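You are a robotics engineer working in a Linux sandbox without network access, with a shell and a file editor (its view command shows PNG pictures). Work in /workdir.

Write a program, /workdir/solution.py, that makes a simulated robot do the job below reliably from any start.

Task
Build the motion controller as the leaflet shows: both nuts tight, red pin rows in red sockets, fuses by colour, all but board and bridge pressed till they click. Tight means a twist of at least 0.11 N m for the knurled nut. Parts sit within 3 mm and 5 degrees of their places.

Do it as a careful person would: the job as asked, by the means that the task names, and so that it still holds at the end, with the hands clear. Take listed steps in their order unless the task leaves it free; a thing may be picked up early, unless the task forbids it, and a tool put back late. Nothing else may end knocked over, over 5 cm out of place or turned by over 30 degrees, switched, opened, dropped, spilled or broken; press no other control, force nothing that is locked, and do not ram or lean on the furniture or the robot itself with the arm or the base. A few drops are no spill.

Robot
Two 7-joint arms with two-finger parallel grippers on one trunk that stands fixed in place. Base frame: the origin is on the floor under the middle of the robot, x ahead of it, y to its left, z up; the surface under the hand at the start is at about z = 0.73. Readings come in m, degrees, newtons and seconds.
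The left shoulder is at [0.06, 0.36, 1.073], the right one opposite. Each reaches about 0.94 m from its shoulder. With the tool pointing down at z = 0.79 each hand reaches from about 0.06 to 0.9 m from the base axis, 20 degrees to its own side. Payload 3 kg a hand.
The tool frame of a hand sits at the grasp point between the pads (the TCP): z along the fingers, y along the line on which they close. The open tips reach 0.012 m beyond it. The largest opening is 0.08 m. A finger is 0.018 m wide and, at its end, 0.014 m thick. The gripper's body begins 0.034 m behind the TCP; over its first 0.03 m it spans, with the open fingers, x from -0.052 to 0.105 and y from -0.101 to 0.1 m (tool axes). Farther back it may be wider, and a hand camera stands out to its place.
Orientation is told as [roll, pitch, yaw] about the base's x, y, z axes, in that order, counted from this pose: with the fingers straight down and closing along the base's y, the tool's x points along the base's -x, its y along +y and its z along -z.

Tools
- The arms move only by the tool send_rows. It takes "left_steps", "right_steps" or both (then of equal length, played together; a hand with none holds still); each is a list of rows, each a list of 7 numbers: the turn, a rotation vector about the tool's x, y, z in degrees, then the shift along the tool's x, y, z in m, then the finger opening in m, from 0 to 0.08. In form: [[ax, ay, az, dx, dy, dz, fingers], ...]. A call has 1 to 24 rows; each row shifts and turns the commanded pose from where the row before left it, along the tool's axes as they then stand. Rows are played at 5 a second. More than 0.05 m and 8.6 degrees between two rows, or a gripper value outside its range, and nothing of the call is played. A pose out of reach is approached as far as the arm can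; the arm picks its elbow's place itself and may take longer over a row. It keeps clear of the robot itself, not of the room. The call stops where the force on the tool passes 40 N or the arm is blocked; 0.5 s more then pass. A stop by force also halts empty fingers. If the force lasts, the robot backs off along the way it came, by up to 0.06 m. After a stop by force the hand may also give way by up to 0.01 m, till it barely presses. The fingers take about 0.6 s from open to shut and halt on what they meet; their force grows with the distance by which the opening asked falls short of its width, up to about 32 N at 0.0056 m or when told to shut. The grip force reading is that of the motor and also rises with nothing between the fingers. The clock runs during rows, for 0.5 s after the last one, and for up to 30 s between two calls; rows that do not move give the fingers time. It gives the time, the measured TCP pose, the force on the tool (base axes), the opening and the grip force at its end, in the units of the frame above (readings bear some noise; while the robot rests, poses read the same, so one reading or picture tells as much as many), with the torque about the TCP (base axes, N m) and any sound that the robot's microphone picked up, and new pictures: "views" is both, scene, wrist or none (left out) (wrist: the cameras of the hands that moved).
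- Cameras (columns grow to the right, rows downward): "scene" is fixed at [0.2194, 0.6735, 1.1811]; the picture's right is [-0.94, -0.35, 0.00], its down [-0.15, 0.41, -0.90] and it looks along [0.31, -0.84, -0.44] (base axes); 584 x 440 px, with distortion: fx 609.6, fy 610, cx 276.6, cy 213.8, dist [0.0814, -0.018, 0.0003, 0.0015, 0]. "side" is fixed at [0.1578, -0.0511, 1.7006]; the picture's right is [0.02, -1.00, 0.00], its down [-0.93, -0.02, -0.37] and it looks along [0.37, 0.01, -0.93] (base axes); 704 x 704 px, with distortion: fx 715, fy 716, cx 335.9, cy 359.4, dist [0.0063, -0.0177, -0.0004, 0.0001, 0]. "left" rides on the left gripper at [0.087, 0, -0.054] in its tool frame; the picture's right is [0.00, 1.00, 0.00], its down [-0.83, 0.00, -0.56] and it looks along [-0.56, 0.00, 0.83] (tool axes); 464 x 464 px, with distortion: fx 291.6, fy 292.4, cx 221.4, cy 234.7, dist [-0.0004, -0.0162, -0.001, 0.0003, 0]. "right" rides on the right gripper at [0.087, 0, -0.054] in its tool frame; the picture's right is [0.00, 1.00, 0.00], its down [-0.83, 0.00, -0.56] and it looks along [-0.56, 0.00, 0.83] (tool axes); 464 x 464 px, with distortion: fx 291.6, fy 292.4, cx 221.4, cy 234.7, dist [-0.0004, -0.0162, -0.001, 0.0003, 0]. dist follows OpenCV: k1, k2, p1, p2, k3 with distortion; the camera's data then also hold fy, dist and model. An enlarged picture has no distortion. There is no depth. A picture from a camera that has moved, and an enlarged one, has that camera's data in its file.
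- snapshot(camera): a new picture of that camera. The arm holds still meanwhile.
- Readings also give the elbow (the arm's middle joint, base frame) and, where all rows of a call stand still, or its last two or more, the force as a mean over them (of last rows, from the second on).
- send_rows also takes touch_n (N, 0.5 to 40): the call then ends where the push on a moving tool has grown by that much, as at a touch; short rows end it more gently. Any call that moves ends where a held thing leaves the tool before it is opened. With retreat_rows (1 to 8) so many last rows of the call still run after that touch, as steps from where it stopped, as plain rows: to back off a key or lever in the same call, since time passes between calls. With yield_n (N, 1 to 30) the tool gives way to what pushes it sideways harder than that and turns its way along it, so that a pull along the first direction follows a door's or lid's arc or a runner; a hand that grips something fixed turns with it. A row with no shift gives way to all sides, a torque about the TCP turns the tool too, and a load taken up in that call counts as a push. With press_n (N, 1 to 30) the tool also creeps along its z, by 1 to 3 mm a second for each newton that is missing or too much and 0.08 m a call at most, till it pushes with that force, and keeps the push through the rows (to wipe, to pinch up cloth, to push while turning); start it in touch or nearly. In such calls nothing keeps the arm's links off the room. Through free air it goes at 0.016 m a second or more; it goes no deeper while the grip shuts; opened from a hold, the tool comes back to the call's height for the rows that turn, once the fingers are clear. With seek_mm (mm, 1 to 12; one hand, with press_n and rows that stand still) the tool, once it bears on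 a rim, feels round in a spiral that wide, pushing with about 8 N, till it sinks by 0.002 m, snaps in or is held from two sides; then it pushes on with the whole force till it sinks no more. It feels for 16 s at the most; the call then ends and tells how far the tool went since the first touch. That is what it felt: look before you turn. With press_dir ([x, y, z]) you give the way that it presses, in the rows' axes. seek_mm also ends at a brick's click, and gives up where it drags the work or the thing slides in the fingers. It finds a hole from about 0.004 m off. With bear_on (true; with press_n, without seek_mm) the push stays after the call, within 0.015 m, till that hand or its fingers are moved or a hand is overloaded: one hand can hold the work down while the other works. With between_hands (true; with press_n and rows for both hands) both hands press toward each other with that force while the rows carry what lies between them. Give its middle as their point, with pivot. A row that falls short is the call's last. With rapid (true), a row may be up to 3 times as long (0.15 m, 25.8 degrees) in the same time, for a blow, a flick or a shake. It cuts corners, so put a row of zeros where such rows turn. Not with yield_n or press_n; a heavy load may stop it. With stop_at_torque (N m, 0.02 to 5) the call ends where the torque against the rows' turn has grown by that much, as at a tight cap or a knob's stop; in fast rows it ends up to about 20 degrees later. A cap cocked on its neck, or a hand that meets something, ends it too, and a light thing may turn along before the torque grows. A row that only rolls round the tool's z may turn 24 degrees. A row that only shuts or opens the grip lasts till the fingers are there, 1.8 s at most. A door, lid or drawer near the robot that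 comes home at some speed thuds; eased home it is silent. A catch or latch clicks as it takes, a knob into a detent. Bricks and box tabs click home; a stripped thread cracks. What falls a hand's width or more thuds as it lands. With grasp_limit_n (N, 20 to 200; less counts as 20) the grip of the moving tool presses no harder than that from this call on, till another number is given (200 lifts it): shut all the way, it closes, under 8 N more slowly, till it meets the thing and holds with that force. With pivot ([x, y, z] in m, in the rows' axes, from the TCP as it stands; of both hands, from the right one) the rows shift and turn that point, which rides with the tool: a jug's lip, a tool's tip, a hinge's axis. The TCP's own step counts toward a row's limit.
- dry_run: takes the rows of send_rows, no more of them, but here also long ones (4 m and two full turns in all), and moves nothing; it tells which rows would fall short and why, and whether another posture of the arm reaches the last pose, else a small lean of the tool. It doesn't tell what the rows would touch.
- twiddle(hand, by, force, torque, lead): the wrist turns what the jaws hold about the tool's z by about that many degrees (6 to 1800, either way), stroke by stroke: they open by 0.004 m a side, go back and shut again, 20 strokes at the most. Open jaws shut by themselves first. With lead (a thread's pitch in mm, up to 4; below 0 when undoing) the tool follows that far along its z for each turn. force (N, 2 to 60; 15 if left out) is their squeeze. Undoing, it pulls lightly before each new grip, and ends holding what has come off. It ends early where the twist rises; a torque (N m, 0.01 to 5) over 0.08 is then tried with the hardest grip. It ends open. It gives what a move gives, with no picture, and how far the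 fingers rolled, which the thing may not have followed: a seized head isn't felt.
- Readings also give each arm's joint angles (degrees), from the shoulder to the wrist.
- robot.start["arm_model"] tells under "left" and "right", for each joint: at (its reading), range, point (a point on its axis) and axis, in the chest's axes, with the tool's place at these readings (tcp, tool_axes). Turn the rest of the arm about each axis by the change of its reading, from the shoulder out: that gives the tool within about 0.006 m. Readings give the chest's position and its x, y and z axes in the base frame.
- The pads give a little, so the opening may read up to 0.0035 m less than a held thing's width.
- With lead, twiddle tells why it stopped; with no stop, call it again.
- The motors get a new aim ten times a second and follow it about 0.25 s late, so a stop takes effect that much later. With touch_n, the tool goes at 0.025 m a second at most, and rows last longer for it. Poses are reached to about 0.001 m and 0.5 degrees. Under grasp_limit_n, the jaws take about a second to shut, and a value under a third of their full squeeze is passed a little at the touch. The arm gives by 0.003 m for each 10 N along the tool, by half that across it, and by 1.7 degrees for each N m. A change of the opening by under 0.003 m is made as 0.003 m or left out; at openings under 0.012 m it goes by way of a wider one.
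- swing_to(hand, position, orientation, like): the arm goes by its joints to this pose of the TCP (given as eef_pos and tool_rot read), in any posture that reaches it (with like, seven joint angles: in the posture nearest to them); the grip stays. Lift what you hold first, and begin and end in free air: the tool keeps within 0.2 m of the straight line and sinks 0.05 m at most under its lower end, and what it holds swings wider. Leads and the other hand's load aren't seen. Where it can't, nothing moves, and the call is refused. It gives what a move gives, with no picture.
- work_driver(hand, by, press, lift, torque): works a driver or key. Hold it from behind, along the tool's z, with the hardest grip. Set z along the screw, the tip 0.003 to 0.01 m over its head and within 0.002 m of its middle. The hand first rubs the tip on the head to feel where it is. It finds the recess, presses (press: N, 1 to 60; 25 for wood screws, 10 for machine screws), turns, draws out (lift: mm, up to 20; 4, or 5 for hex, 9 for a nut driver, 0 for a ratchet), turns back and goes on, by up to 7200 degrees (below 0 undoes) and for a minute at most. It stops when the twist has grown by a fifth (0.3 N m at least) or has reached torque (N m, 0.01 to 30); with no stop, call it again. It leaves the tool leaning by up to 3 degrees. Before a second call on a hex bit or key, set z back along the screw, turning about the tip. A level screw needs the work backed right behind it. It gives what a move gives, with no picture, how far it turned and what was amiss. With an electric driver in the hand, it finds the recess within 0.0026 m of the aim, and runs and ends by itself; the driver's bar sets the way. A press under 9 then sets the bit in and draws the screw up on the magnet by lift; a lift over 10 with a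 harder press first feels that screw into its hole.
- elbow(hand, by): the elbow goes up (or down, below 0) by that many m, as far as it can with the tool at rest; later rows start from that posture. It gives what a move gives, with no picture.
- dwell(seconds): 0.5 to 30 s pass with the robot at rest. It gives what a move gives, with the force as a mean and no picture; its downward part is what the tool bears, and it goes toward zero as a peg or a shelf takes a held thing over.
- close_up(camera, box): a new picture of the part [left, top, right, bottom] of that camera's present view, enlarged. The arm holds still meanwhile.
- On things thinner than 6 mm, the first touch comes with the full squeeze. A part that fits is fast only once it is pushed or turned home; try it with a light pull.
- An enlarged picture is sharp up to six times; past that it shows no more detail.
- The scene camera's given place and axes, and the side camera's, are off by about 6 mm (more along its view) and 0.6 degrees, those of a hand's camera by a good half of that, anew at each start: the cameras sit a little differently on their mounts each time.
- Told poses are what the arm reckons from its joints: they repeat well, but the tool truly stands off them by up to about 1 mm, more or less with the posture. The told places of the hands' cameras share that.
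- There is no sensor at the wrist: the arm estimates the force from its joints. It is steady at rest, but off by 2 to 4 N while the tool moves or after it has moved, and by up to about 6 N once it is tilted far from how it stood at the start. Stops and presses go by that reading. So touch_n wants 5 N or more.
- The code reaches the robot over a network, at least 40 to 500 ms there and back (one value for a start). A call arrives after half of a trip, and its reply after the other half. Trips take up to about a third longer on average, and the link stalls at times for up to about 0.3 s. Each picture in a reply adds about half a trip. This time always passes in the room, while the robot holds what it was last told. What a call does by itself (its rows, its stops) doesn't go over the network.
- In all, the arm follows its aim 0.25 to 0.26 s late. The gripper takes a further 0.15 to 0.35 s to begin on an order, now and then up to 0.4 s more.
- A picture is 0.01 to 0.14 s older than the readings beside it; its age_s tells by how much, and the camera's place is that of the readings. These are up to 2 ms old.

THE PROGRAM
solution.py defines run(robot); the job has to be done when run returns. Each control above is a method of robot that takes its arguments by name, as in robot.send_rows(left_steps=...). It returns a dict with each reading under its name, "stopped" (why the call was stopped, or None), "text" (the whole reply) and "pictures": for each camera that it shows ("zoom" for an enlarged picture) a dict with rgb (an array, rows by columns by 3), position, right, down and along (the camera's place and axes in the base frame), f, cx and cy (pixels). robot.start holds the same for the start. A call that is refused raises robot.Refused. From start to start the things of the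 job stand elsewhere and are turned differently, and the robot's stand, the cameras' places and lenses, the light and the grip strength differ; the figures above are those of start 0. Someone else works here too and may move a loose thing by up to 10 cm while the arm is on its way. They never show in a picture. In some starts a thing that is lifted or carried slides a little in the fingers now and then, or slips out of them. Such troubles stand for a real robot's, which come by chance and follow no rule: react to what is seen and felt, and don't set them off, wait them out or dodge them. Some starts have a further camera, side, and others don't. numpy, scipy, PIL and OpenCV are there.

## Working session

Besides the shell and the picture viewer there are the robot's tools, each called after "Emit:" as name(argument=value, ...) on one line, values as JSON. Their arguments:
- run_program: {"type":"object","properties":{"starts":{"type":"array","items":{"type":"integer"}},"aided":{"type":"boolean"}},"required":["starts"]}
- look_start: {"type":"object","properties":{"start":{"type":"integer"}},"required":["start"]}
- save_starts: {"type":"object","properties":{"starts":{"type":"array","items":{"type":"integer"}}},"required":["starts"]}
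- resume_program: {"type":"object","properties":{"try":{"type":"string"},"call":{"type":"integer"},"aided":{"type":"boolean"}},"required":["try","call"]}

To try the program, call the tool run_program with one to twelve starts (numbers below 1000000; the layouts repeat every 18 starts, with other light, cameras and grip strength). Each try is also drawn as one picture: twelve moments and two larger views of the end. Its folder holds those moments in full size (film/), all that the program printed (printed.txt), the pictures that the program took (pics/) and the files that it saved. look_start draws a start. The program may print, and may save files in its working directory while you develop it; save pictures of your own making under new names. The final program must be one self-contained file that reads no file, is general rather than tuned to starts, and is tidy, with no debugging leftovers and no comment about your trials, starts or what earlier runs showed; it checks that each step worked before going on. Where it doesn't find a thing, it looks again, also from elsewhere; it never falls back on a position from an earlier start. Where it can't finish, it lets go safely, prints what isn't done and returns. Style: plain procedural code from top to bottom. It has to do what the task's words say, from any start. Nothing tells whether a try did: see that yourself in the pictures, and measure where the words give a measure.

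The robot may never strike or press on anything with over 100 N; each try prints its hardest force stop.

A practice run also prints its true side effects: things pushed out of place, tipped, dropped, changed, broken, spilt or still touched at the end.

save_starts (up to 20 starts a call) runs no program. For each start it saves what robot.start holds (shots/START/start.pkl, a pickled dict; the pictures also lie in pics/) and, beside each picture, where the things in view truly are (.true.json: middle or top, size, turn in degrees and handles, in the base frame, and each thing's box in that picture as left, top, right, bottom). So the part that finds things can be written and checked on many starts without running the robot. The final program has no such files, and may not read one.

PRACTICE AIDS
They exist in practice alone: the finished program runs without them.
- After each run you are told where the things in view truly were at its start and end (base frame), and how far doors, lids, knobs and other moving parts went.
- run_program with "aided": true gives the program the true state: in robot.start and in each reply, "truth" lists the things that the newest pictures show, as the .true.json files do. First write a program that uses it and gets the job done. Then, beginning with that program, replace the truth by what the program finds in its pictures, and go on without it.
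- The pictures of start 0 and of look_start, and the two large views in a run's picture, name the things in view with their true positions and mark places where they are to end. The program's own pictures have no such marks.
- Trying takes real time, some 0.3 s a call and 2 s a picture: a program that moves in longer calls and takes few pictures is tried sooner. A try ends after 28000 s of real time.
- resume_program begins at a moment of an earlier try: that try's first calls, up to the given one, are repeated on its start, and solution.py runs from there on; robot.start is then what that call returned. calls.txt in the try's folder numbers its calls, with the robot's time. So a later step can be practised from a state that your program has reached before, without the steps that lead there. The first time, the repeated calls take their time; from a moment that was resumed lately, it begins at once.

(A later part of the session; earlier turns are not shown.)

```bash
cd /workdir; cat src/a_head.py src/b_arm.py src/e_motion.py
```

```text
"""Builds the motion controller from the leaflet with two arms.

The hand cameras are calibrated on the fingers and on the vent holes of the power supply. Every
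part is found by colour and measured by fitting a model of its edges to enlarged pictures. Parts
that lie on their side are stood up by passing them from one hand to the other. Each move is
checked against a model of the room, and each step is checked before the next one begins.

Poses are 4 x 4 matrices in metres; the sizes of parts are written in millimetres.
"""
import itertools

import cv2
import numpy as np
from scipy import ndimage
from scipy.spatial import ConvexHull
from scipy.spatial.transform import Rotation

MM = 0.001
SIGNS = np.array(list(itertools.product((-1, 1), repeat=3)))
HANDS = ("right", "left")
OTHER = {"left": "right", "right": "left"}

# What the program knows at present: the robot, its last readings, the room and the things in it.
state = {}
arms = {"right": {}, "left": {}}
things = []


class Trouble(Exception):
    """A step did not work."""


# ---------------------------------------------------------------------------------------------
# Poses
# ---------------------------------------------------------------------------------------------

def pose(position=(0, 0, 0), rotation=None):
    result = np.eye(4)
    result[:3, 3] = position
    if rotation is not None:
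        result[:3, :3] = rotation
    return result


def shift(x=0.0, y=0.0, z=0.0):
    return pose((x, y, z))


def turn(axis, degrees):
    return pose(rotation=Rotation.from_euler(axis, degrees, degrees=True).as_matrix())


def from_vector(vector):
    """The pose of a shift (m) and a rotation vector (radians)."""
    return pose(vector[:3], Rotation.from_rotvec(vector[3:]).as_matrix())


def to_vector(matrix):
    return np.r_[matrix[:3, 3], Rotation.from_matrix(matrix[:3, :3]).as_rotvec()]


def inverse(matrix):
    return np.linalg.inv(matrix)


def moved(matrix, points):
    return np.asarray(points, float) @ matrix[:3, :3].T + matrix[:3, 3]


def raised(matrix, height):
    return shift(z=height) @ matrix


def apart(first, second):
    """The distance (m) and the angle (degrees) between two poses."""
    step = to_vector(inverse(first) @ second)
    return np.linalg.norm(step[:3]), np.degrees(np.linalg.norm(step[3:]))


def is_near(first, second, distance, angle):
    return np.less(apart(first, second), (distance, angle)).all()


def unit(vector):
    return vector / (np.linalg.norm(vector, axis=-1, keepdims=True) + 1e-12)


FINGERS_DOWN = turn("y", 180)


def hand_pose(position, yaw=0.0, pitch=0.0):
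    return pose(position) @ turn("z", yaw) @ turn("y", pitch) @ FINGERS_DOWN


# ---------------------------------------------------------------------------------------------
# The shape and the reach of the arms
# ---------------------------------------------------------------------------------------------

# The right arm's links (offset, length, twist) and the mapping from their angles to the joints'
# readings. The left arm is its mirror image.
LINKS = ((0, 0, 0), (0, 0, -90), (0, 0.316, 90), (0.0825, 0, 90), (-0.0825, 0.384, -90), (0, 0, 90),
         (0.088, 0, 90))
LINK_FRAMES = [turn("x", twist) @ shift(offset, 0, length) for offset, length, twist in LINKS]
TOOL_ON_WRIST = shift(z=0.207) @ turn("z", 135)
JOINT_SIGN = np.array([1, 1, 1, -1, 1, -1, 1])
JOINT_ZERO = np.array([0, 0, 0, 0, 0, 180, -45])
SHOULDER = np.array([0.06, -0.36, 1.073])
MIRROR = {"right": np.eye(4), "left": np.diag([1.0, -1, 1, 1])}
JOINT_LOW = np.array([-150, -90, -150, -165, -152, 12, -152])
JOINT_HIGH = np.array([150, 90, 150, -34, 152, 200, 152])


def lump(low, high, radius=0.0):
    """A box with rounded edges, given in mm, as one row: middle, axes, half sizes, radius."""
    low, high = np.array(low) * MM, np.array(high) * MM
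    return np.r_[(low + high) / 2, np.eye(3).ravel(), np.abs(high - low) / 2, radius * MM][None]


def placed(matrix, lumps):
    """The lumps at one pose, or at each of a stack of poses."""
    rotation = matrix[..., None, :3, :3]
    middle = (rotation @ lumps[:, :3, None])[..., 0] + matrix[..., None, :3, 3]
    axes = rotation @ lumps[:, 3:12].reshape(-1, 3, 3)
    sizes = np.broadcast_to(lumps[:, 12:], middle.shape[:-1] + (4,))
    return np.concatenate([middle, axes.reshape(middle.shape[:-1] + (9,)), sizes], -1)


def corners_of(lumps):
    return (lumps[:, None, :3] + (SIGNS * (lumps[:, None, 12:15] + lumps[:, None, 15:]))
            @ lumps[:, 3:12].reshape(-1, 3, 3).transpose(0, 2, 1)).reshape(-1, 3)


def clearance(lumps, others, limit=0.05):
    """How far a set of lumps, or each of a stack of sets, at least stays from the others."""
    flat = lumps.reshape(-1, 16)
    result = np.full(len(flat), limit)
    axes = others[:, 3:12].reshape(-1, 3, 3)
    local = np.abs((flat[:, :3] @ axes).transpose(1, 0, 2) - np.einsum("ni,nij->nj", others[:, :3], axes))
    rough = np.linalg.norm(np.maximum(local - others[:, 12:15], 0), axis=2) - others[:, 15]
    rough -= (np.linalg.norm(flat[:, 12:15], axis=1) + flat[:, 15])[:, None]
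    rows, columns = np.nonzero(rough < limit)
    for begin in range(0, len(rows), 20000):
        i, j = rows[begin:begin + 20000], columns[begin:begin + 20000]
        a, b = flat[i], others[j]
        axes_a = a[:, 3:12].reshape(-1, 3, 3)
        relative = axes_a.transpose(0, 2, 1) @ axes[j]
        between = np.einsum("ni,nij->nj", b[:, :3] - a[:, :3], axes_a)
        own, theirs = np.broadcast_to(np.eye(3), relative.shape), relative.transpose(0, 2, 1)
        near_a = np.clip(between, -a[:, 12:15], a[:, 12:15])
        towards = np.clip(np.einsum("ni,nij->nj", near_a - between, relative), -b[:, 12:15], b[:, 12:15])
        near_b = between + np.einsum("nij,nj->ni", relative, towards)
        nearest = near_b - np.clip(near_b, -a[:, 12:15], a[:, 12:15])
        crossed = np.cross(own[:, :, None], theirs[:, None]).reshape(-1, 9, 3)
        ways = np.concatenate([own, theirs, crossed, nearest[:, None]], 1)
        length = np.linalg.norm(ways, axis=2)
        span = (np.abs(ways @ between[:, :, None]) - np.abs(ways) @ a[:, 12:15, None]
                - np.abs(ways @ relative) @ b[:, 12:15, None])[..., 0]
        gap = np.where(length > 1e-5, span / np.maximum(length, 1e-5), -1).max(1) - a[:, 15] - b[:, 15]
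        np.minimum.at(result, i, np.maximum(gap, rough[i, j]))
    return result.reshape(lumps.shape[:-1]).min(-1)


ARM_LUMPS = ((0, lump((0, 0, -300), (0, 0, -60), 75)), (0, lump((0, -75, 0), (0, 75, 0), 60)),
             (2, lump((0, 0, -250), (0, 0, -70), 62)), (3, lump((0, 0, -58), (0, 0, 58), 57)),
             (4, lump((0, 0, -320), (0, 0, -220), 60)), (4, lump((-10, 50, -200), (10, 80, -140), 32)),
             (4, lump((-10, 80, -140), (10, 95, -30), 28)), (4, lump((0, 0, 0), (0, 80, 0), 54)),
             (5, lump((10, -5, 0), (88, 32, 0), 50)), (6, lump((0, 0, 10), (0, 0, 70), 46)),
             (6, placed(turn("z", 45), lump((40, -14, 76), (68, 14, 86), 18))))
PALM = np.vstack([lump((-15, -94, -50), (15, 94, -40), 6), lump((-14, -93, -98), (14, 93, -55), 10),
                  lump((-52, -17, -82), (-28, 17, -44)), lump((40, -7, -85), (85, 7, -62)),
                  placed(shift(0.089, 0, -0.062) @ turn("y", -34), lump((-13, -13, -13), (13, 13, 13)))])
FINGER = np.vstack([lump((-9, 0, -7), (9, 15, 12)), lump((-10, 8, -20), (10, 22, -7)),
                    lump((-11, 10, -35), (11, 26, -20))])


def finger_lumps(opening):
    one = placed(shift(y=opening / 2), FINGER)
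    return np.vstack([one, placed(turn("z", 180), one)])


def hand_lumps(opening):
    return np.vstack([finger_lumps(opening), PALM])


def spins(radians):
    """A stack of turns about z."""
    result = np.zeros(np.shape(radians) + (4, 4)) + np.eye(4)
    result[..., 0, 0] = result[..., 1, 1] = np.cos(radians)
    result[..., 1, 0] = np.sin(radians)
    result[..., 0, 1] = -result[..., 1, 0]
    return result


def link_poses(hand, angles):
    """The pose of each link, for link angles in degrees (one posture or a stack)."""
    frame, frames = MIRROR[hand] @ pose(SHOULDER), []
    for index, link in enumerate(LINK_FRAMES):
        frame = frame @ link @ spins(np.radians(angles[..., index]))
        frames.append(frame)
    return frames


def tool_pose(hand, angles):
    return link_poses(hand, angles)[6] @ TOOL_ON_WRIST @ MIRROR[hand]


def arm_lumps(hand, angles, on_tool):
    frames = link_poses(hand, angles)
    return np.concatenate([placed(frames[link], lumps) for link, lumps in ARM_LUMPS]
                          + [placed(frames[6] @ TOOL_ON_WRIST @ MIRROR[hand], on_tool)], -2)


def solve_links(wrist, q7):
    """For each angle of the last joint, the four postures of the right arm that give the wrist's pose."""
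    sixth = wrist @ spins(-q7) @ inverse(LINK_FRAMES[6])
    back = np.einsum("nji,nj->ni", sixth[:, :3, :3], SHOULDER - sixth[:, :3, 3])
    upper, fore = np.hypot(0.316, 0.0825), np.hypot(0.384, 0.0825)
    found = []
    with np.errstate(invalid="ignore"):
        q4 = np.arccos((upper ** 2 + fore ** 2 - (back ** 2).sum(1)) / (2 * upper * fore))
        q4 += np.arctan2(0.316, 0.0825) + np.arctan2(0.384, 0.0825) - 2 * np.pi
        across = 0.0825 - 0.0825 * np.cos(q4) - 0.316 * np.sin(q4)
        lean = np.arcsin((0.0825 * np.sin(q4) - 0.316 * np.cos(q4) - 0.384) / np.hypot(back[:, 0], back[:, 1]))
        for angle in (lean, np.pi - lean):
            q6 = angle - np.arctan2(back[:, 1], back[:, 0])
            q5 = np.arctan2(0, across) - np.arctan2(-back[:, 2], np.cos(q6) * back[:, 0] - np.sin(q6) * back[:, 1])
            third = sixth
            for q, link in ((q6, 5), (q5, 4), (q4, 3)):
                third = third @ spins(-q) @ inverse(LINK_FRAMES[link])
            q2 = np.arccos(np.clip(third[:, 2, 2], -1, 1))
            q1, q3 = np.arctan2(third[:, 1, 2], third[:, 0, 2]), np.arctan2(third[:, 2, 1], -third[:, 2, 0])
            found += [(q1, q2, q3, q4, q5, q6, q7), (q1 + np.pi, -q2, q3 + np.pi, q4, q5, q6, q7)]
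        return (np.degrees(found).transpose(0, 2, 1) - JOINT_LOW) % 360 + JOINT_LOW


def all_postures(hand, tool):
    """Postures that reach the tool's pose, a few degrees apart."""
    wrist = MIRROR[hand] @ tool @ MIRROR[hand] @ inverse(TOOL_ON_WRIST)
    q7 = np.radians(np.linspace(JOINT_LOW[6], JOINT_HIGH[6], 150))
    found = solve_links(wrist, q7)
    for _ in range(2):
        allowed = (found <= JOINT_HIGH).all(2)
        if not allowed.any():
            break
        jump = np.nan_to_num(np.abs((np.diff(found, axis=1) + 180) % 360 - 180).max(2), nan=12)
        length = np.r_[0, np.cumsum((jump * (allowed[:, 1:] | allowed[:, :-1])).max(0) + 0.01)]
        q7 = np.interp(np.arange(0, length[-1], 4.0), length, q7)
        found = solve_links(wrist, q7)
    return found[(found <= JOINT_HIGH).all(2)]


def strain(angles):
    """How awkward postures are: twisted links, a stretched arm and joints near their ends."""
    room = np.minimum(angles - JOINT_LOW, JOINT_HIGH - angles)
    return (((angles / (110, 150, 55, np.inf, 90, np.inf, 170)) ** 2).sum(-1)
            + (np.maximum(1 - room / 20, 0) ** 2).sum(-1))


# ---------------------------------------------------------------------------------------------
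# Moving the arms
# ---------------------------------------------------------------------------------------------

WIDEST = 0.08
LINK_MARGINS = np.array([15] * 9 + [5] * 2) * MM
TRUNK = np.vstack([lump((-300, -600, 0), (175, 600, 745)), lump((-300, -120, 0), (100, 120, 1200))])
TABLE = lump((0, -2000, 0), (2000, 2000, 730))
PARKED = {"right": hand_pose((0.42, -0.37, 1.05)), "left": hand_pose((0.42, 0.40, 1.05))}


def reading(hand, name):
    return np.array(state["reply"][f"{hand}_{name}"])


def told_pose(hand):
    rotation = Rotation.from_euler("xyz", reading(hand, "tool_rot"), degrees=True).as_matrix()
    return pose(reading(hand, "eef_pos"), rotation) @ FINGERS_DOWN


def posture(hand):
    return (reading(hand, "joint angles") - JOINT_ZERO) * JOINT_SIGN


def settle(hand, reply, target=None):
    """Takes in a reply; says whether the hand has come to its target."""
    state["reply"] = reply
    state["heard"] += str(reply.get("heard", ""))
    arm = arms[hand]
    arm["at"] = told_pose(hand) @ arm["bias"]
    if target is None or reply["stopped"]:
        return False
    distance, angle = apart(arm["at"], target)
    if distance > 3 * MM or angle > 1.5:
        return False
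    arm["at"] = target
    return True


def rows_between(start, target, opening, step):
    distance, angle = apart(start, target)
    count = int(max(1, np.ceil(distance / step), np.ceil(angle / min(8.0, step * 400))))
    way = to_vector(inverse(start) @ target) / count
    return [[*np.degrees(way[3:]), *Rotation.from_rotvec(-row * way[3:]).apply(way[:3]), opening]
            for row in range(count)]


def slide(hand, *targets, step=0.03, touch_n=None):
    """Moves the tool in straight lines through the targets; says whether it got to the last."""
    arm = arms[hand]
    rows = []
    for start, target in zip((arm["at"], *targets), targets):
        rows += rows_between(start, target, arm["opening"], step)
    for first in range(0, len(rows), 24):
        reply = state["robot"].send_rows(**{hand + "_steps": np.array(rows[first:first + 24]).tolist()},
                                         **(dict(touch_n=touch_n) if touch_n else {}))
        if reply["stopped"]:
            break
    return settle(hand, reply, targets[-1])


def set_fingers(hand, opening):
    """Opens or shuts the fingers; gives the gap that they have come to."""
    arm = arms[hand]
    arm["opening"] = float(np.clip(opening, 0, WIDEST))
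    row = [0.0] * 6 + [arm["opening"]]
    settle(hand, state["robot"].send_rows(**{hand + "_steps": [row]}), arm["at"])
    return float(reading(hand, "finger_gap"))


def padded(lumps, margin):
    return lumps + np.r_[np.zeros(15), margin]


def tool_lumps(opening, kind=None, held=None):
    """The hand, and the part that it holds, each with the margin that it needs."""
    lumps = [finger_lumps(opening), padded(PALM, 3 * MM)]
    return np.vstack(lumps + ([] if kind is None else [placed(held, BULK[kind])]))


def present_tool(hand):
    arm = arms[hand]
    gap = max(float(reading(hand, "finger_gap")), arm["opening"])
    return tool_lumps(gap, arm["thing"]["kind"], arm["held"]) if arm["thing"] else tool_lumps(gap)


def present_arm(hand):
    return arm_lumps(hand, posture(hand), present_tool(hand))


PARKED_ANGLES = {hand: min(all_postures(hand, PARKED[hand]), key=strain) for hand in HANDS}
PARKED_ARM = {hand: padded(arm_lumps(hand, PARKED_ANGLES[hand], tool_lumps(WIDEST)), 10 * MM) for hand in HANDS}


def obstacles(*skipped):
    """The room and the things that stand in it."""
    skipped += tuple(arm["thing"] for arm in arms.values())
    return np.vstack([state["room"]] + [placed(thing["pose"], BULK[thing["kind"]]) for thing in things
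                                        if all(thing is not one for one in skipped)])


def ceiling(around):
    """The height of the tallest thing on the table."""
    return np.max(corners_of(around[len(state["room"]):])[:, 2], initial=state["table"])


def headroom(tool, lumps, around):
    """By how much the tool has to rise to be well above all the things on the table."""
    return ceiling(around) + 0.017 - corners_of(placed(tool, lumps))[:, 2].min()


def airspace():
    return np.vstack([state["room"], lump((200, -700, 0), (950, 450, ceiling(obstacles()) / MM))])


def arm_room(hand, angles, around):
    """The clearance of the arm's links, beyond the margin that they need."""
    lumps = arm_lumps(hand, angles, np.zeros((0, 16)))
    lumps[..., 15] += LINK_MARGINS
    return np.minimum(clearance(lumps[..., 2:, :], around, 0.03), clearance(lumps[..., 3:, :], TRUNK, 0.03))


def good_postures(hand, tool, around, near=None):
    """The postures for a pose of the tool in which the links are clear, with their costs, best first."""
    found = all_postures(hand, tool)
    cost = strain(found) + (0 if near is None else (((found - near) / 150) ** 2).sum(1))
    order = np.argsort(cost)
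    order = np.r_[order[:10], order[10::1 + len(order) // 60]]
    if not len(order):
        return found, cost
    room = arm_room(hand, found[order], around)
    cost = cost[order] + np.maximum(1 - room / 0.03, 0)
    keep = np.argsort(cost)
    keep = keep[room[keep] > 0]
    return found[order][keep], cost[keep]


def follow(hand, angles, tool):
    """The posture to which the arm comes when its tool goes a short way; None if it can't."""
    found = () if angles is None else all_postures(hand, tool)
    change = np.abs(found - angles).max(1) if len(found) else [np.inf]
    return found[np.argmin(((found - angles) ** 2).sum(1))] if np.min(change) < 45 else None


def swing_is_clear(hand, start, end, around, tool):
    sweep = np.abs(end - start).max()
    share = np.linspace(0, 1, int(sweep / 2) + 4)
    path = start + share[:, None] * (end - start)
    places = tool_pose(hand, path)
    points = places[:, :3, 3]
    if (points[:, 2].min() < min(points[0, 2], points[-1, 2]) - 0.04
            or np.linalg.norm(points - points[0] - share[:, None] * (points[-1] - points[0]), axis=1).max() > 0.17):
        return False
    room = clearance(placed(places, tool), around, 0.03)
    allowed = np.minimum(room[0] + share * sweep * 0.2 * MM, room[-1] + (1 - share) * sweep * 0.2 * MM) - MM
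    if (room < np.minimum(allowed, 0.012)).any():
        return False
    room = arm_room(hand, path, around)
    return room.min() >= min(room[0] - MM, room[-1] - MM, 0)


def is_clear(hand, angles, around, tool, margin=0.0):
    return (arm_room(hand, angles, around) > min(margin, 0)
            and clearance(placed(tool_pose(hand, angles), tool), around, 0.03) > margin)


def find_path(hand, end, around):
    """Postures through which the arm can swing to the last one."""
    start, tool = posture(hand), present_tool(hand)
    if swing_is_clear(hand, start, end, around, tool):
        return [end]
    first, last = tool_pose(hand, start), tool_pose(hand, end)
    stops = [follow(hand, angles, raised(place, height) @ shift(z=-back))
             for angles, place in ((start, first), (end, last)) for height, back in ((0.05, 0), (0.1, 0.03), (0, 0.08))]
    for share in (0.5, 0.25, 0.75):
        between = start + share * (end - start)
        for offset in ((0, 0, 0.07), (-0.06, 0, 0.14), (-0.12, 0, 0.2), (0, 0.1, 0.1), (0, -0.1, 0.1)):
            stops.append(follow(hand, between, pose(offset) @ tool_pose(hand, between)))
    stops += [np.r_[PARKED_ANGLES[hand][:6], roll] for roll in (start[6], (start[6] + end[6]) / 2, end[6])]
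    stops = [stop for stop in stops if stop is not None and is_clear(hand, stop, around, tool, 0.012)]
    leaving = [stop for stop in stops if swing_is_clear(hand, start, stop, around, tool)]
    coming = [stop for stop in stops if swing_is_clear(hand, stop, end, around, tool)]
    paths = [[one, end] if one is two else [one, two, end] for one in leaving for two in coming]
    for path in sorted(paths, key=lambda path: np.abs(np.diff([start] + path, axis=0)).max(1).sum() + 40 * len(path)):
        if len(path) == 2 or swing_is_clear(hand, path[0], path[1], around, tool):
            return path
    return None


def swing_joints(hand, place, angles, splits=2):
    """One swing by the joints; where the robot refuses it, the same way in halves."""
    orientation = Rotation.from_matrix((place @ FINGERS_DOWN)[:3, :3]).as_euler("xyz", degrees=True)
    try:
        reply = state["robot"].swing_to(hand=hand, position=place[:3, 3].tolist(), orientation=orientation.tolist(),
                                        like=(angles * JOINT_SIGN + JOINT_ZERO).tolist())
    except state["robot"].Refused as refusal:
        if not splits:
            raise Trouble(f"a swing of the {hand} arm was refused: {refusal}")
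        halfway = (posture(hand) + angles) / 2
        swing_joints(hand, tool_pose(hand, halfway), halfway, splits - 1)
        return swing_joints(hand, place, angles, splits - 1)
    if not settle(hand, reply, place) and (reply["stopped"] or apart(arms[hand]["at"], place)[0] > 0.01):
        raise Trouble(f"the {hand} arm was stopped on its way: {reply['stopped']}")


def swing(hand, target, angles=None):
    """Takes the hand through free air to the target; the other arm makes way if it has to."""
    other = OTHER[hand]
    rise = headroom(arms[hand]["at"], present_tool(hand), obstacles())
    if rise > 5 * MM:
        slide(hand, raised(arms[hand]["at"], rise))
    fixed = airspace()
    if angles is None:
        choice = good_postures(hand, target, np.vstack([fixed, PARKED_ARM[other]]), posture(hand))[0]
        if not len(choice):
            raise Trouble(f"the {hand} arm can't reach its place")
        angles = choice[0]
    around = np.vstack([fixed, padded(present_arm(other), 5 * MM)])
    clear = is_clear(hand, angles, around, present_tool(hand), -3 * MM)
    path = find_path(hand, angles, around) if clear else None
    if path is None and not (is_parked(other) or arms[other]["thing"] or target is PARKED[hand]):
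        park(other)
        return swing(hand, target, angles)
    if path is None:
        raise Trouble(f"the {hand} arm has no free way")
    for stop in path:
        swing_joints(hand, target if stop is angles else tool_pose(hand, stop), stop)


def is_parked(hand):
    return np.abs(posture(hand) - PARKED_ANGLES[hand]).max() < 15 and apart(arms[hand]["at"], PARKED[hand])[0] < 0.02


def park(hand):
    if not is_parked(hand):
        swing(hand, PARKED[hand], PARKED_ANGLES[hand])
```

```bash
cd /workdir; cat src/d_parts.py src/f_look.py src/g_survey.py
```

```text
# ---------------------------------------------------------------------------------------------
# The parts. Seen from the front of the finished controller, x is to the right, y to the back and
# z up; a part's origin lies in the face on which it is seated.
# ---------------------------------------------------------------------------------------------

STUDS = ((-81, -4), (81, -4))
POST_PINS = ((-99, 30), (99, 30))
DRIVER_SOCKETS = [(x, 31) for x in range(-60, 61, 24)]
FUSE_SOCKETS = {"red": (-50, -4), "blue": (-26, -4), "yellow": (30, -4)}
BLOCK_SOCKETS = ((-56, -39), (-29, -39), (-2, -39))
RADIO_SOCKET = (44, -37)
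RACK_HOLDERS = (-49, 0, 49)


def module(colour, row, pins):
    """A small circuit board on a red and a black row of pins."""
    length = pins * 2.54 + 0.05
    pieces = [cuboid(colour, 0, 0, 2.5, 4.1, 2 * row + 3, length, 0.24)]
    for x, shade in ((-row, "red"), (row, "black")):
        pieces += [cuboid(shade, x, 0, 0, 2.5, 2.8, length, 0.22), cuboid(shade, x, 0, 4.1, 5.1, 2.8, length, 0.22)]
        pieces += [turned("brass", x, 2.54 * (pin - pins / 2 + 0.5), ((-6, 0.42), (0, 0.42)), 4)
                   for pin in range(pins)]
    return pieces


def socket_pair(x, y, row, length):
    return [cuboid("red", x - row, y, 1.6, 10.1, 5.5, length), cuboid("black", x + row, y, 1.6, 10.1, 5.5, length)]


def finger_pair(opening):
    def tip(inner, outer):
        return np.array([(side * x, y, z) for side in (-1, 1) for y in (inner, outer)
                         for x, z in ((8.25, -6.2), (8.25, 9.5), (6.3, 11.5))])

    shank = np.array([(side * x, y, z) for side in (-1, 1)
                      for x, y, z in ((9, 8.2, -6.2), (9, 15.7, -6.2), (10.4, 17.5, -22.5),
                                      (10.4, 25.3, -22.5))])
    return make_model([(colour, (points + (0, opening / MM / 2, 0)) * (1, side, 1)) for side in (-1, 1)
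                       for colour, points in (("black", tip(0, 9.9)), ("any", tip(9.9, 14.9)), ("any", shank))])


VENTS = [turned("black", x, y, ((-0.1, 2), (0.02, 2)), 8) for x in range(-60, 61, 8) for y in range(-32, 33, 8)]
SHAPES = {
    "power supply": [cuboid("grey", 0, 0, -32, 0, 214.2, 113.7, 0.8), cuboid("black", 65, -60, -24, -12, 64, 7)]
    + [turned("brass", x, y, ((0, 5.5), (8, 5.5)), 6) for x in (-81, 81) for y in (-44, -4, 43)]
    + [turned("any", x, y, ((8, 2), (18.3, 2), (20, 1)), 12) for x, y in STUDS]
    + [turned("any", 81, 43, ((8, 1.9), (13.5, 1.9), (16.5, 0.6)), 12)]
    + [turned("any", x, y, ((0, 3), (10.3, 3), (12.3, 1.7)), 12) for x, y in POST_PINS] + VENTS,
    "board": [plate("navy", 0, 1.6, 180, 104, 4), cuboid("any", 2.5, -3, 1.6, 23.5, 18.9, 15.9),
              cuboid("black", 56, -3, 1.6, 2.9, 14, 14)]
    + [spot("any", x, y, 1.6, 2.55) for x, y in STUDS + ((81, 43),)]
    + sum((socket_pair(x, y, 6.35, 22.8) for x, y in DRIVER_SOCKETS), socket_pair(*RADIO_SOCKET, 10.2, 17.6))
    + [cuboid(colour, x, y, 1.6, 10.6, 20.6, 7) for colour, (x, y) in FUSE_SOCKETS.items()]
    + [cuboid("green", x, y, 1.6, 11.1, 18.3, 11.3) for x, y in BLOCK_SOCKETS],
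    "bridge": [plate("orange", 0, 7, 214, 48.2, 5), spot("any", 0, 0, 7, 18)]
    + [piece for side in (-1, 1) for piece in (
        cuboid("orange", side * 22.75, 0, 7, 13, 1.6, 47.1), cuboid("orange", 0, side * 22.75, 7, 13, 43.9, 1.6),
        spot("any", side * 48, 0, 7, 13), spot("any", side * 99, 0, 7, 3.6))],
    "rack": [plate("black", 0, 2.5, 132, 28, 4)] + [cuboid("black", x, 0, 2.5, 10, 21, 7) for x in RACK_HOLDERS],
    "fan": [plate("black", 0, 20, 40, 40, 3.2), spot("grey", 0, 0, 20, 8)],
    "driver": module("purple", 6.35, 8) + [cuboid("purple", 0, 0, 4.1, 6.5, 9.6, 14.85, 0.24)]
    + [cuboid("purple", x, 0, 6.5, 17.5, 1.3, 14.85, 0.24) for x in (-4.15, -1.38, 1.38, 4.15)],
    "radio": module("black", 10.2, 6) + [cuboid("grey", 0, 0, 4.1, 10.4, 15.3, 12.9, 0.2)],
    "block": [cuboid("green", 0, 0, 0, 15, 17, 13, 0.64), cuboid("green", 0, 0, -7.9, 0, 13.6, 6.8, 0.5)]
    + [spot("any", x, 0, 15.1, 2.83) for x in (-4.2, 4.2)],
    "nut": [turned("brass", 0, 0, ((4, 8.9), (14, 8.9))), turned("brass", 0, 0, ((0, 6.4), (4, 6.4))),
            spot("any", 0, 0, 14, 3.25), spot("any", 0, 0, 0.08, 3.25)],
    "post": [turned("grey", 0, 0, ((0, 7.2), (49, 7.2))), turned("grey", 0, 0, ((49, 3), (57.5, 3), (59.3, 1.9)))],
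    **{colour + " fuse": [cuboid(colour, 0, 0, 0, 11, 18.4, 4.65, 0.3), cuboid(colour, 0, 0, 11, 13, 19.15, 5.5, 0.3)]
       + [cuboid("grey", x, 0, -6.5, 0, 5.1, 0.7) for x in (-4.7, 4.7)] for colour in FUSE_SOCKETS},
}
MODELS = {kind: make_model(pieces, 0.2 if kind == "nut" else 0.07) for kind, pieces in SHAPES.items()}
LARGE = ("power supply", "board", "bridge", "rack", "controller")


def bulk(kind):
    """The room that a part takes up: its pieces if it is large, else one box."""
    low, high = MODELS[kind]["low"] / MM, MODELS[kind]["high"] / MM
    if kind in ("nut", "post"):
        radius = high[0, 0]
        return np.vstack([placed(turn("z", angle), lump((-radius, -radius / 2.4, 0), (radius, radius / 2.4, high[0, 2])))
                          for angle in (0, 45, 90, 135)] + [lump(low[-1], high[-1])])
    if kind in LARGE:
        return np.vstack([lump(one, two) for one, two in zip(low, high) if two[2] - one[2] > 0.5])
    return lump(low.min(0), high.max(0))


BULK = {kind: bulk(kind) for kind in MODELS}
# How many there are of each kind and the colour by which it is found, in the order of the search.
KINDS = {"board": (1, "navy"), "power supply": (1, "grey"), "bridge": (1, "orange"),
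         "driver": (6, "purple"), "block": (3, "green"), "red fuse": (1, "red"), "blue fuse": (1, "blue"),
         "yellow fuse": (1, "yellow"), "rack": (1, "black"), "fan": (1, "black"), "nut": (2, "brass"),
         "post": (2, "grey"), "radio": (1, "grey")}
FUSES = [colour + " fuse" for colour in FUSE_SOCKETS]
# The turn about its z after which a part is the same again, and how it lies when loose.
SYMMETRY = {"nut": 15, "post": 15, "fan": 90, "bridge": 180, "rack": 180, **dict.fromkeys(FUSES, 180)}
LYING = {"driver": turn("y", 103) @ turn("z", 180), "block": turn("x", 90), **dict.fromkeys(FUSES, turn("x", 88))}
# The steps of the leaflet, in their order: the part and its seat on the power supply.
STEPS = [(kind, pose(np.array(seat) * MM)) for kind, seat in (
    ("board", (0, 0, 8)), *(("nut", (x, y, 9.6)) for x, y in STUDS),
    *(("driver", (x, y, 18.1)) for x, y in DRIVER_SOCKETS),
    *((colour + " fuse", (x, y, 18.6)) for colour, (x, y) in FUSE_SOCKETS.items()),
    *(("block", (x, y, 19.1)) for x, y in BLOCK_SOCKETS), ("radio", (*RADIO_SOCKET, 18.1)),
    *(("post", (x, y, 0)) for x, y in POST_PINS), ("bridge", (0, 30, 49)), ("fan", (0, 30, 56)))]


def twins(kind):
    """The turns about its z that leave a part as it was."""
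    return [turn("z", angle) for angle in range(0, 360, SYMMETRY.get(kind, 360))]


def ways_to_lie(kind):
    """The turns in which a part can come to rest on the table, the most upright first."""
    faces = ConvexHull(MODELS[kind]["corners"]).equations
    middle = middle_of(MODELS[kind])
    found = []
    for face in faces[np.argsort(faces[:, 2])]:
        lying = pose(rotation=Rotation.align_vectors([(0, 0, -1)], [face[:3]])[0].as_matrix())
        foot = middle - face[:3] * (face[:3] @ middle + face[3]) + 0.6 * MM * SIGNS[::2] * (1, 1, 0) @ lying[:3, :3]
        if ((foot @ faces[:, :3].T + faces[:, 3] < 1e-7).all()
                and all((one @ twin)[2, :3] @ lying[2, :3] < 0.98 for one in found for twin in twins(kind))):
            found.append(lying)
    return found[:1] if kind in LARGE else found


WAYS_TO_LIE = {kind: ways_to_lie(kind) for kind in MODELS}
RACK_SEATS = [shift(x * MM, 0, 11.7 * MM) for x in RACK_HOLDERS]


# ---------------------------------------------------------------------------------------------
# The hand cameras
# ---------------------------------------------------------------------------------------------

MOUNT = pose((0.087, 0, -0.054), np.c_[(0, 1, 0), unit(np.array([-0.8269, 0, -0.5623])),
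                                       unit(np.array([-0.5623, 0, 0.8269]))])


def camera_pose(shot):
    left, _, right = np.linalg.svd(np.c_[shot["right"], shot["down"], shot["along"]])
    return pose(shot["position"], left @ right)


def whole_view(hand, tool=None):
    """What the hand's camera covers, without a picture."""
    arm = arms[hand]
    return dict(arm["lens"], pose=(arm["at"] if tool is None else tool) @ arm["mount"])


def take_picture(hand, box):
    arm = arms[hand]
    shot = state["robot"].close_up(camera=hand, box=[int(side) for side in box])["pictures"]["zoom"]
    arm["at"] = camera_pose(shot) @ inverse(MOUNT)
    arm["bias"] = inverse(told_pose(hand)) @ arm["at"]
    return develop(shot, arm["at"] @ arm["mount"], arm["gains"])


def look_at(hand, points, margin=0.005):
    """An enlarged picture that holds the points, as far as the camera sees them."""
    view = whole_view(hand)
    full = view["size"]
    depth = np.maximum(moved(inverse(view["pose"]), points)[:, 2:], 0.03)
    pixels = np.clip(project(view, points), 0, full)
    low = np.maximum(pixels - margin * view["f"] / depth, 0).min(0)
    high = np.minimum(pixels + margin * view["f"] / depth, full).max(0)
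    size = int(np.clip((high - low).max(), full / 6, full))
    corner = np.clip((low + high - size) / 2, 0, full - size).astype(int)
    return take_picture(hand, (*corner, *(corner + size)))


def outline(kind, place):
    model = MODELS[kind]
    return moved(place, np.where(SIGNS < 0, model["low"].min(0), model["high"].max(0)))


def fingers_seen(hand):
    return finger_pair(float(reading(hand, "finger_gap"))), arms[hand]["at"]


def calibrate(hand):
    """Finds how the camera really sits on the hand, from where it sees the open fingers."""
    arm = arms[hand]
    fingers = fingers_seen(hand)[0]
    picture = dict(take_picture(hand, (0, 0, arm["lens"]["size"], arm["lens"]["size"])), pose=MOUNT)
    way = unit(MOUNT[:3, 3])
    guesses = best_matches(picture, fingers, [pose(way * depth * MM) for depth in range(-9, 10, 3)], 0.009,
                           normal=way, detail=200)
    slack = (6, 6, 6, 0.3, 0.3, 0.3)
    place, share = max((fit_pose([picture], fingers, guess, slack, windows=(8, 6, 4, 3, 2, 1.5))
                        for _, _, guess in guesses), key=lambda fit: fit[1])
    if share < 0.45:
        return False
    arm["mount"] = inverse(place) @ MOUNT
    pads = [moved(arm["at"], np.where(SIGNS < 0, fingers["low"][piece], fingers["high"][piece])) for piece in (0, 3)]
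    pictures = [dict(look_at(hand, pad, 0.008), pose=MOUNT) for pad in pads]
    place, share = fit_pose(pictures, fingers, place, slack, windows=(5, 4, 3, 2, 1.5))
    arm["mount"] = inverse(place) @ MOUNT
    return True


def begin(robot):
    cv2.setNumThreads(1)
    state.update(robot=robot, reply=robot.start, table=0.73, room=TABLE, heard="", tried=[], undone=[])
    things.clear()
    for hand, arm in arms.items():
        shot = robot.start["pictures"][hand]
        arm.update(at=told_pose(hand), bias=np.eye(4), opening=WIDEST, thing=None, held=None, mount=MOUNT,
                   gains=wood_gains(shot["rgb"]),
                   lens=dict(f=shot["f"], centre=np.array([shot["cx"], shot["cy"]]), size=len(shot["rgb"])))


def viewpoint(eye, yaw, pitch):
    """The pose of the tool that has its camera at this place."""
    place = hand_pose((0, 0, 0), yaw, pitch)
    return pose(np.array(eye) - moved(place, MOUNT[:3, 3])) @ place


# ---------------------------------------------------------------------------------------------
# Finding the things on the table
# ---------------------------------------------------------------------------------------------

def resting(kind, point, lying):
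    """The pose of a part that is turned like this and rests on the table with its middle over the point."""
    model = MODELS[kind]
    middle = moved(lying, middle_of(model))
    lowest = moved(lying, model["corners"])[:, 2].min()
    return shift(point[0] - middle[0], point[1] - middle[1], state["table"] - lowest) @ lying


def rest_poses(kind, point, lying):
    repeat = SYMMETRY.get(kind, 360) if abs(lying[2, 2]) > 0.99 else 360
    return [resting(kind, point, turn("z", yaw) @ lying) for yaw in range(0, repeat, 6 if kind in LARGE else 15)]


def centre_of(kind, place):
    return moved(place, middle_of(MODELS[kind]))


def size_of(kind):
    return np.linalg.norm(MODELS[kind]["high"].max(0) - MODELS[kind]["low"].min(0))


def cover(pictures, points, margin):
    """Takes what the points enclose, with a margin, out of the search in these pictures."""
    for picture in pictures:
        depth = moved(inverse(picture["pose"]), points)[:, 2]
        if depth.min() > 0.01:
            hull = cv2.convexHull(np.int32(np.clip(project(picture, points), -9999, 9999)))
            cv2.fillConvexPoly(picture["open"], hull, 0)
            cv2.polylines(picture["open"], [hull], True, 0, 1 + int(2 * margin * picture["f"] / depth.mean()))


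def values_at(picture, plane, points):
    """The plane's values where the picture shows the points, and 0 elsewhere."""
    u, v = np.moveaxis(np.rint(project(picture, points)).astype(int), -1, 0)
    shown = (np.minimum(u, v) >= 0) & (np.maximum(u, v) < len(plane))
    return plane[v * shown, u * shown] * shown


def shown_share(picture, kind, place):
    return values_at(picture, picture["open"], outline(kind, place)).mean()


def table_shows(pictures, colour, xs, ys):
    """Where on a grid in the table's plane any of the pictures has this colour."""
    points = np.stack(np.meshgrid(xs, ys, [state["table"]], indexing="ij"), -1)[:, :, 0]
    return np.max([values_at(picture, picture["shares"][COLOURS.index(colour)] * picture["open"], points)
                   for picture in pictures], 0) > 127


def find_wall(pictures):
    """The wall beside the table's right edge, as a lump."""
    xs, ys = np.arange(0.42, 0.8, 0.02), np.arange(-0.9, -0.3, 0.002)
    edge = ys[ndimage.minimum_filter1d(table_shows(pictures, "wood", xs, ys), 9, origin=-4).argmax(1)]
    first, second = np.triu_indices(len(xs), 5)
    slope = np.median((edge[first] - edge[second]) / (xs[first] - xs[second]))
    foot = shift(0, np.median(edge - slope * xs)) @ turn("z", np.degrees(np.arctan(slope)))
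    return placed(foot, lump((-500, -300, 0), (1500, -20, 2000)))


def find_leaflets(pictures):
    """What stands at the back of the table, as a row of lumps that lean like the leaflets."""
    xs, ys = np.arange(0.56, 1.1, 0.002), np.arange(-0.7, 0.7, 0.01)
    wood = table_shows(pictures, "wood", xs, ys).T
    begins = (table_shows(pictures, "grey", xs, ys).T & ~ndimage.maximum_filter1d(wood, 3, origin=-1)
              & (ndimage.uniform_filter1d(np.float32(wood), 41, origin=-20) < 0.3))
    feet = ndimage.median_filter(np.where(begins.any(1), xs[begins.argmax(1)], xs[-1]), 9)
    feet = ndimage.grey_opening(feet, 11)
    return np.vstack([placed(shift(x, y, state["table"]) @ turn("y", 25.9), lump((0, -10, 0), (120, 10, 310), 3))
                      for x, y in zip(feet, ys)])


def patches(kind, pictures):
    """The middles of the patches that have the colour and about the size of this kind of thing."""
    found, size = [], size_of(kind)
    height = np.ptp(moved(LYING.get(kind, np.eye(4)), MODELS[kind]["corners"])[:, 2])
    for picture in pictures:
        whole = np.array([(0, 0), (picture["size"],) * 2])
        mask = np.uint8(evidence(picture, COLOURS.index(KINDS[kind][1]), *whole) > 0.1)
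        mask = cv2.morphologyEx(mask, cv2.MORPH_CLOSE, np.ones((5, 5), np.uint8))
        _, _, boxes, middles = cv2.connectedComponentsWithStats(mask)
        for box, middle in zip(boxes[1:], middles[1:]):
            point = on_level(picture, middle, state["table"] + 0.65 * height)
            scale = moved(inverse(picture["pose"]), point)[2] / picture["f"]
            share = np.sqrt(box[4]) * scale / size
            if share > 0.1 and box[2:4].max() * scale < 2.5 * size:
                found.append((-abs(share - 0.5), point))
    found = [point for _, point in sorted(found, key=lambda patch: -patch[0])]
    return [point for index, point in enumerate(found)
            if all(np.linalg.norm(point - earlier) > size / 4 for earlier in found[:index])]


def judge(kind, place, pictures, rim):
    """How well all the pictures that look there bear out a part at this pose."""
    size = size_of(kind)
    scores = [(shown_share(picture, kind, place), picture) for picture in pictures]
    scores = [(shown ** 2 * picture["f"], best_matches(picture, MODELS[kind], [place], 0.004 + size / 30, rim=rim))
              for shown, picture in scores if shown > (0.2 if size > 0.1 else 0.7)]
    scores = np.array([(weight, matches[0][1]) for weight, matches in scores] + [(30, 0)])
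    return np.average(scores[:, 1], weights=scores[:, 0])


def search(kind, pictures, ways):
    """Where the pictures show things of this kind that lie in one of these ways: (score, pose), best first."""
    found, size, model = [], size_of(kind), MODELS[kind]
    vivid = KINDS[kind][1] not in ("grey", "black")
    rim = 0 if vivid else min(size / 9, 0.006)
    for point in patches(kind, pictures)[:8 if size > 0.2 else 30]:
        poses = [place for lying in ways for place in rest_poses(kind, point, lying)]
        picture = max(pictures, key=lambda view: shown_share(view, kind, poses[0]) ** 3 * view["f"]
                      - 100 * np.linalg.norm(view["pose"][:3, 3] - point))
        for _, _, place in best_matches(picture, model, poses, size / 2, detail=90 if size > 0.1 else 36, rim=rim)[:1]:
            place, edges = fit_pose([picture], model, place, (size * 50, size * 50, 0.3, 0.3, 0.3, 5))
            colours = judge(kind, place, pictures, rim)
            found.append((np.sqrt(max(colours, 0) * max(edges - 0.25, 0.3 * vivid)), place))
    found.sort(key=lambda match: -match[0])
    centres = np.array([centre_of(kind, place) for _, place in found])
    return [match for index, match in enumerate(found)
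            if (np.linalg.norm((centres[:index] - centres[index])[:, :2], axis=1) > 0.015).all()]


def overview(hand):
    """The camera's whole picture and two enlarged ones, with the robot itself left out of the search."""
    size = arms[hand]["lens"]["size"]
    part = int(0.58 * size)
    pictures = [take_picture(hand, box) for box in ((0, 0, size, size), (0, 0, part, part), (size - part, 0, size, part))]
    pictures[0]["open"][int(0.96 * size):] = 0
    fingers = placed(arms[hand]["at"], finger_lumps(float(reading(hand, "finger_gap"))))
    for lumps in np.split(fingers, 2) + list(present_arm(OTHER[hand])[:, None]):
        cover(pictures, corners_of(lumps), 0.002)
    return pictures


def tour(offset):
    """Pictures of the whole table; the offset gives other points of view."""
    pictures = []
    for hand, columns in (("right", (-0.36, -0.10)), ("left", (0.18,))):
        park(OTHER[hand])
        rows = [(0.39, 20), (0.55, 0)]
        for y in columns:
            for x, pitch in rows:
                swing(hand, viewpoint((x + offset[0], y + offset[1], 1.13), 0, pitch))
                if arms[hand]["mount"] is MOUNT:
                    calibrate(hand)
                pictures += overview(hand)
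            rows.reverse()
    return pictures


def cover_room(pictures):
    """Leaves the floor, the wall and the leaflets out of the search."""
    for picture in pictures:
        points = on_level(picture, np.indices(picture["open"].shape).T, state["table"])
        wall = state["wall"][0]
        beyond = ((points - wall[:3]) @ wall[3:12].reshape(3, 3))[..., 1] < wall[13] + 0.02
        picture["open"][beyond | (points[..., 0] < 0.2)] = 0
    for one in state["leaflets"]:
        cover(pictures, corners_of(one[None]), 0.003)


def cover_things(pictures, *skipped):
    for thing in things:
        if all(thing is not one for one in skipped):
            cover(pictures, moved(thing["pose"], MODELS[thing["kind"]]["corners"]), 0.003)


def all_of(kind):
    return [thing for thing in things if thing["kind"] == kind]


def take_stock(pictures, kinds):
    """Adds the things of these kinds that are not yet known."""
    for kind in kinds:
        missing = KINDS[kind][0] - len(all_of(kind))
        for score, place in search(kind, pictures, [LYING.get(kind, np.eye(4))])[:missing] if missing else ():
            if score > 0.22:
                things.append(dict(kind=kind, pose=place, seated=False, lost=False))
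                cover(pictures, moved(place, MODELS[kind]["corners"]), 0.003)


def survey():
    """Finds the wall, the leaflets and all the parts; looks again from elsewhere while any are missing."""
    for hand in HANDS:
        if arms[hand]["at"][2, 3] < 1.03:
            slide(hand, raised(arms[hand]["at"], 1.04 - arms[hand]["at"][2, 3]))
    for offset in ((0, 0), (0.03, 0.07), (-0.02, -0.05)):
        pictures = tour(offset)
        state.update(wall=find_wall(pictures), leaflets=np.zeros((0, 16)))
        cover_room(pictures)
        cover_things(pictures)
        take_stock(pictures, ("board", "power supply"))
        state["leaflets"] = find_leaflets(pictures)
        state["room"] = np.vstack([TABLE, state["wall"], state["leaflets"]])
        cover_room(pictures)
        take_stock(pictures, KINDS)
        missing = [kind for kind, (count, _) in KINDS.items() if len(all_of(kind)) < count]
        if not missing:
            state["front"] = min(thing["pose"][0, 3] for thing in things) - 0.03
            return
    raise Trouble("not found: " + ", ".join(missing))
```

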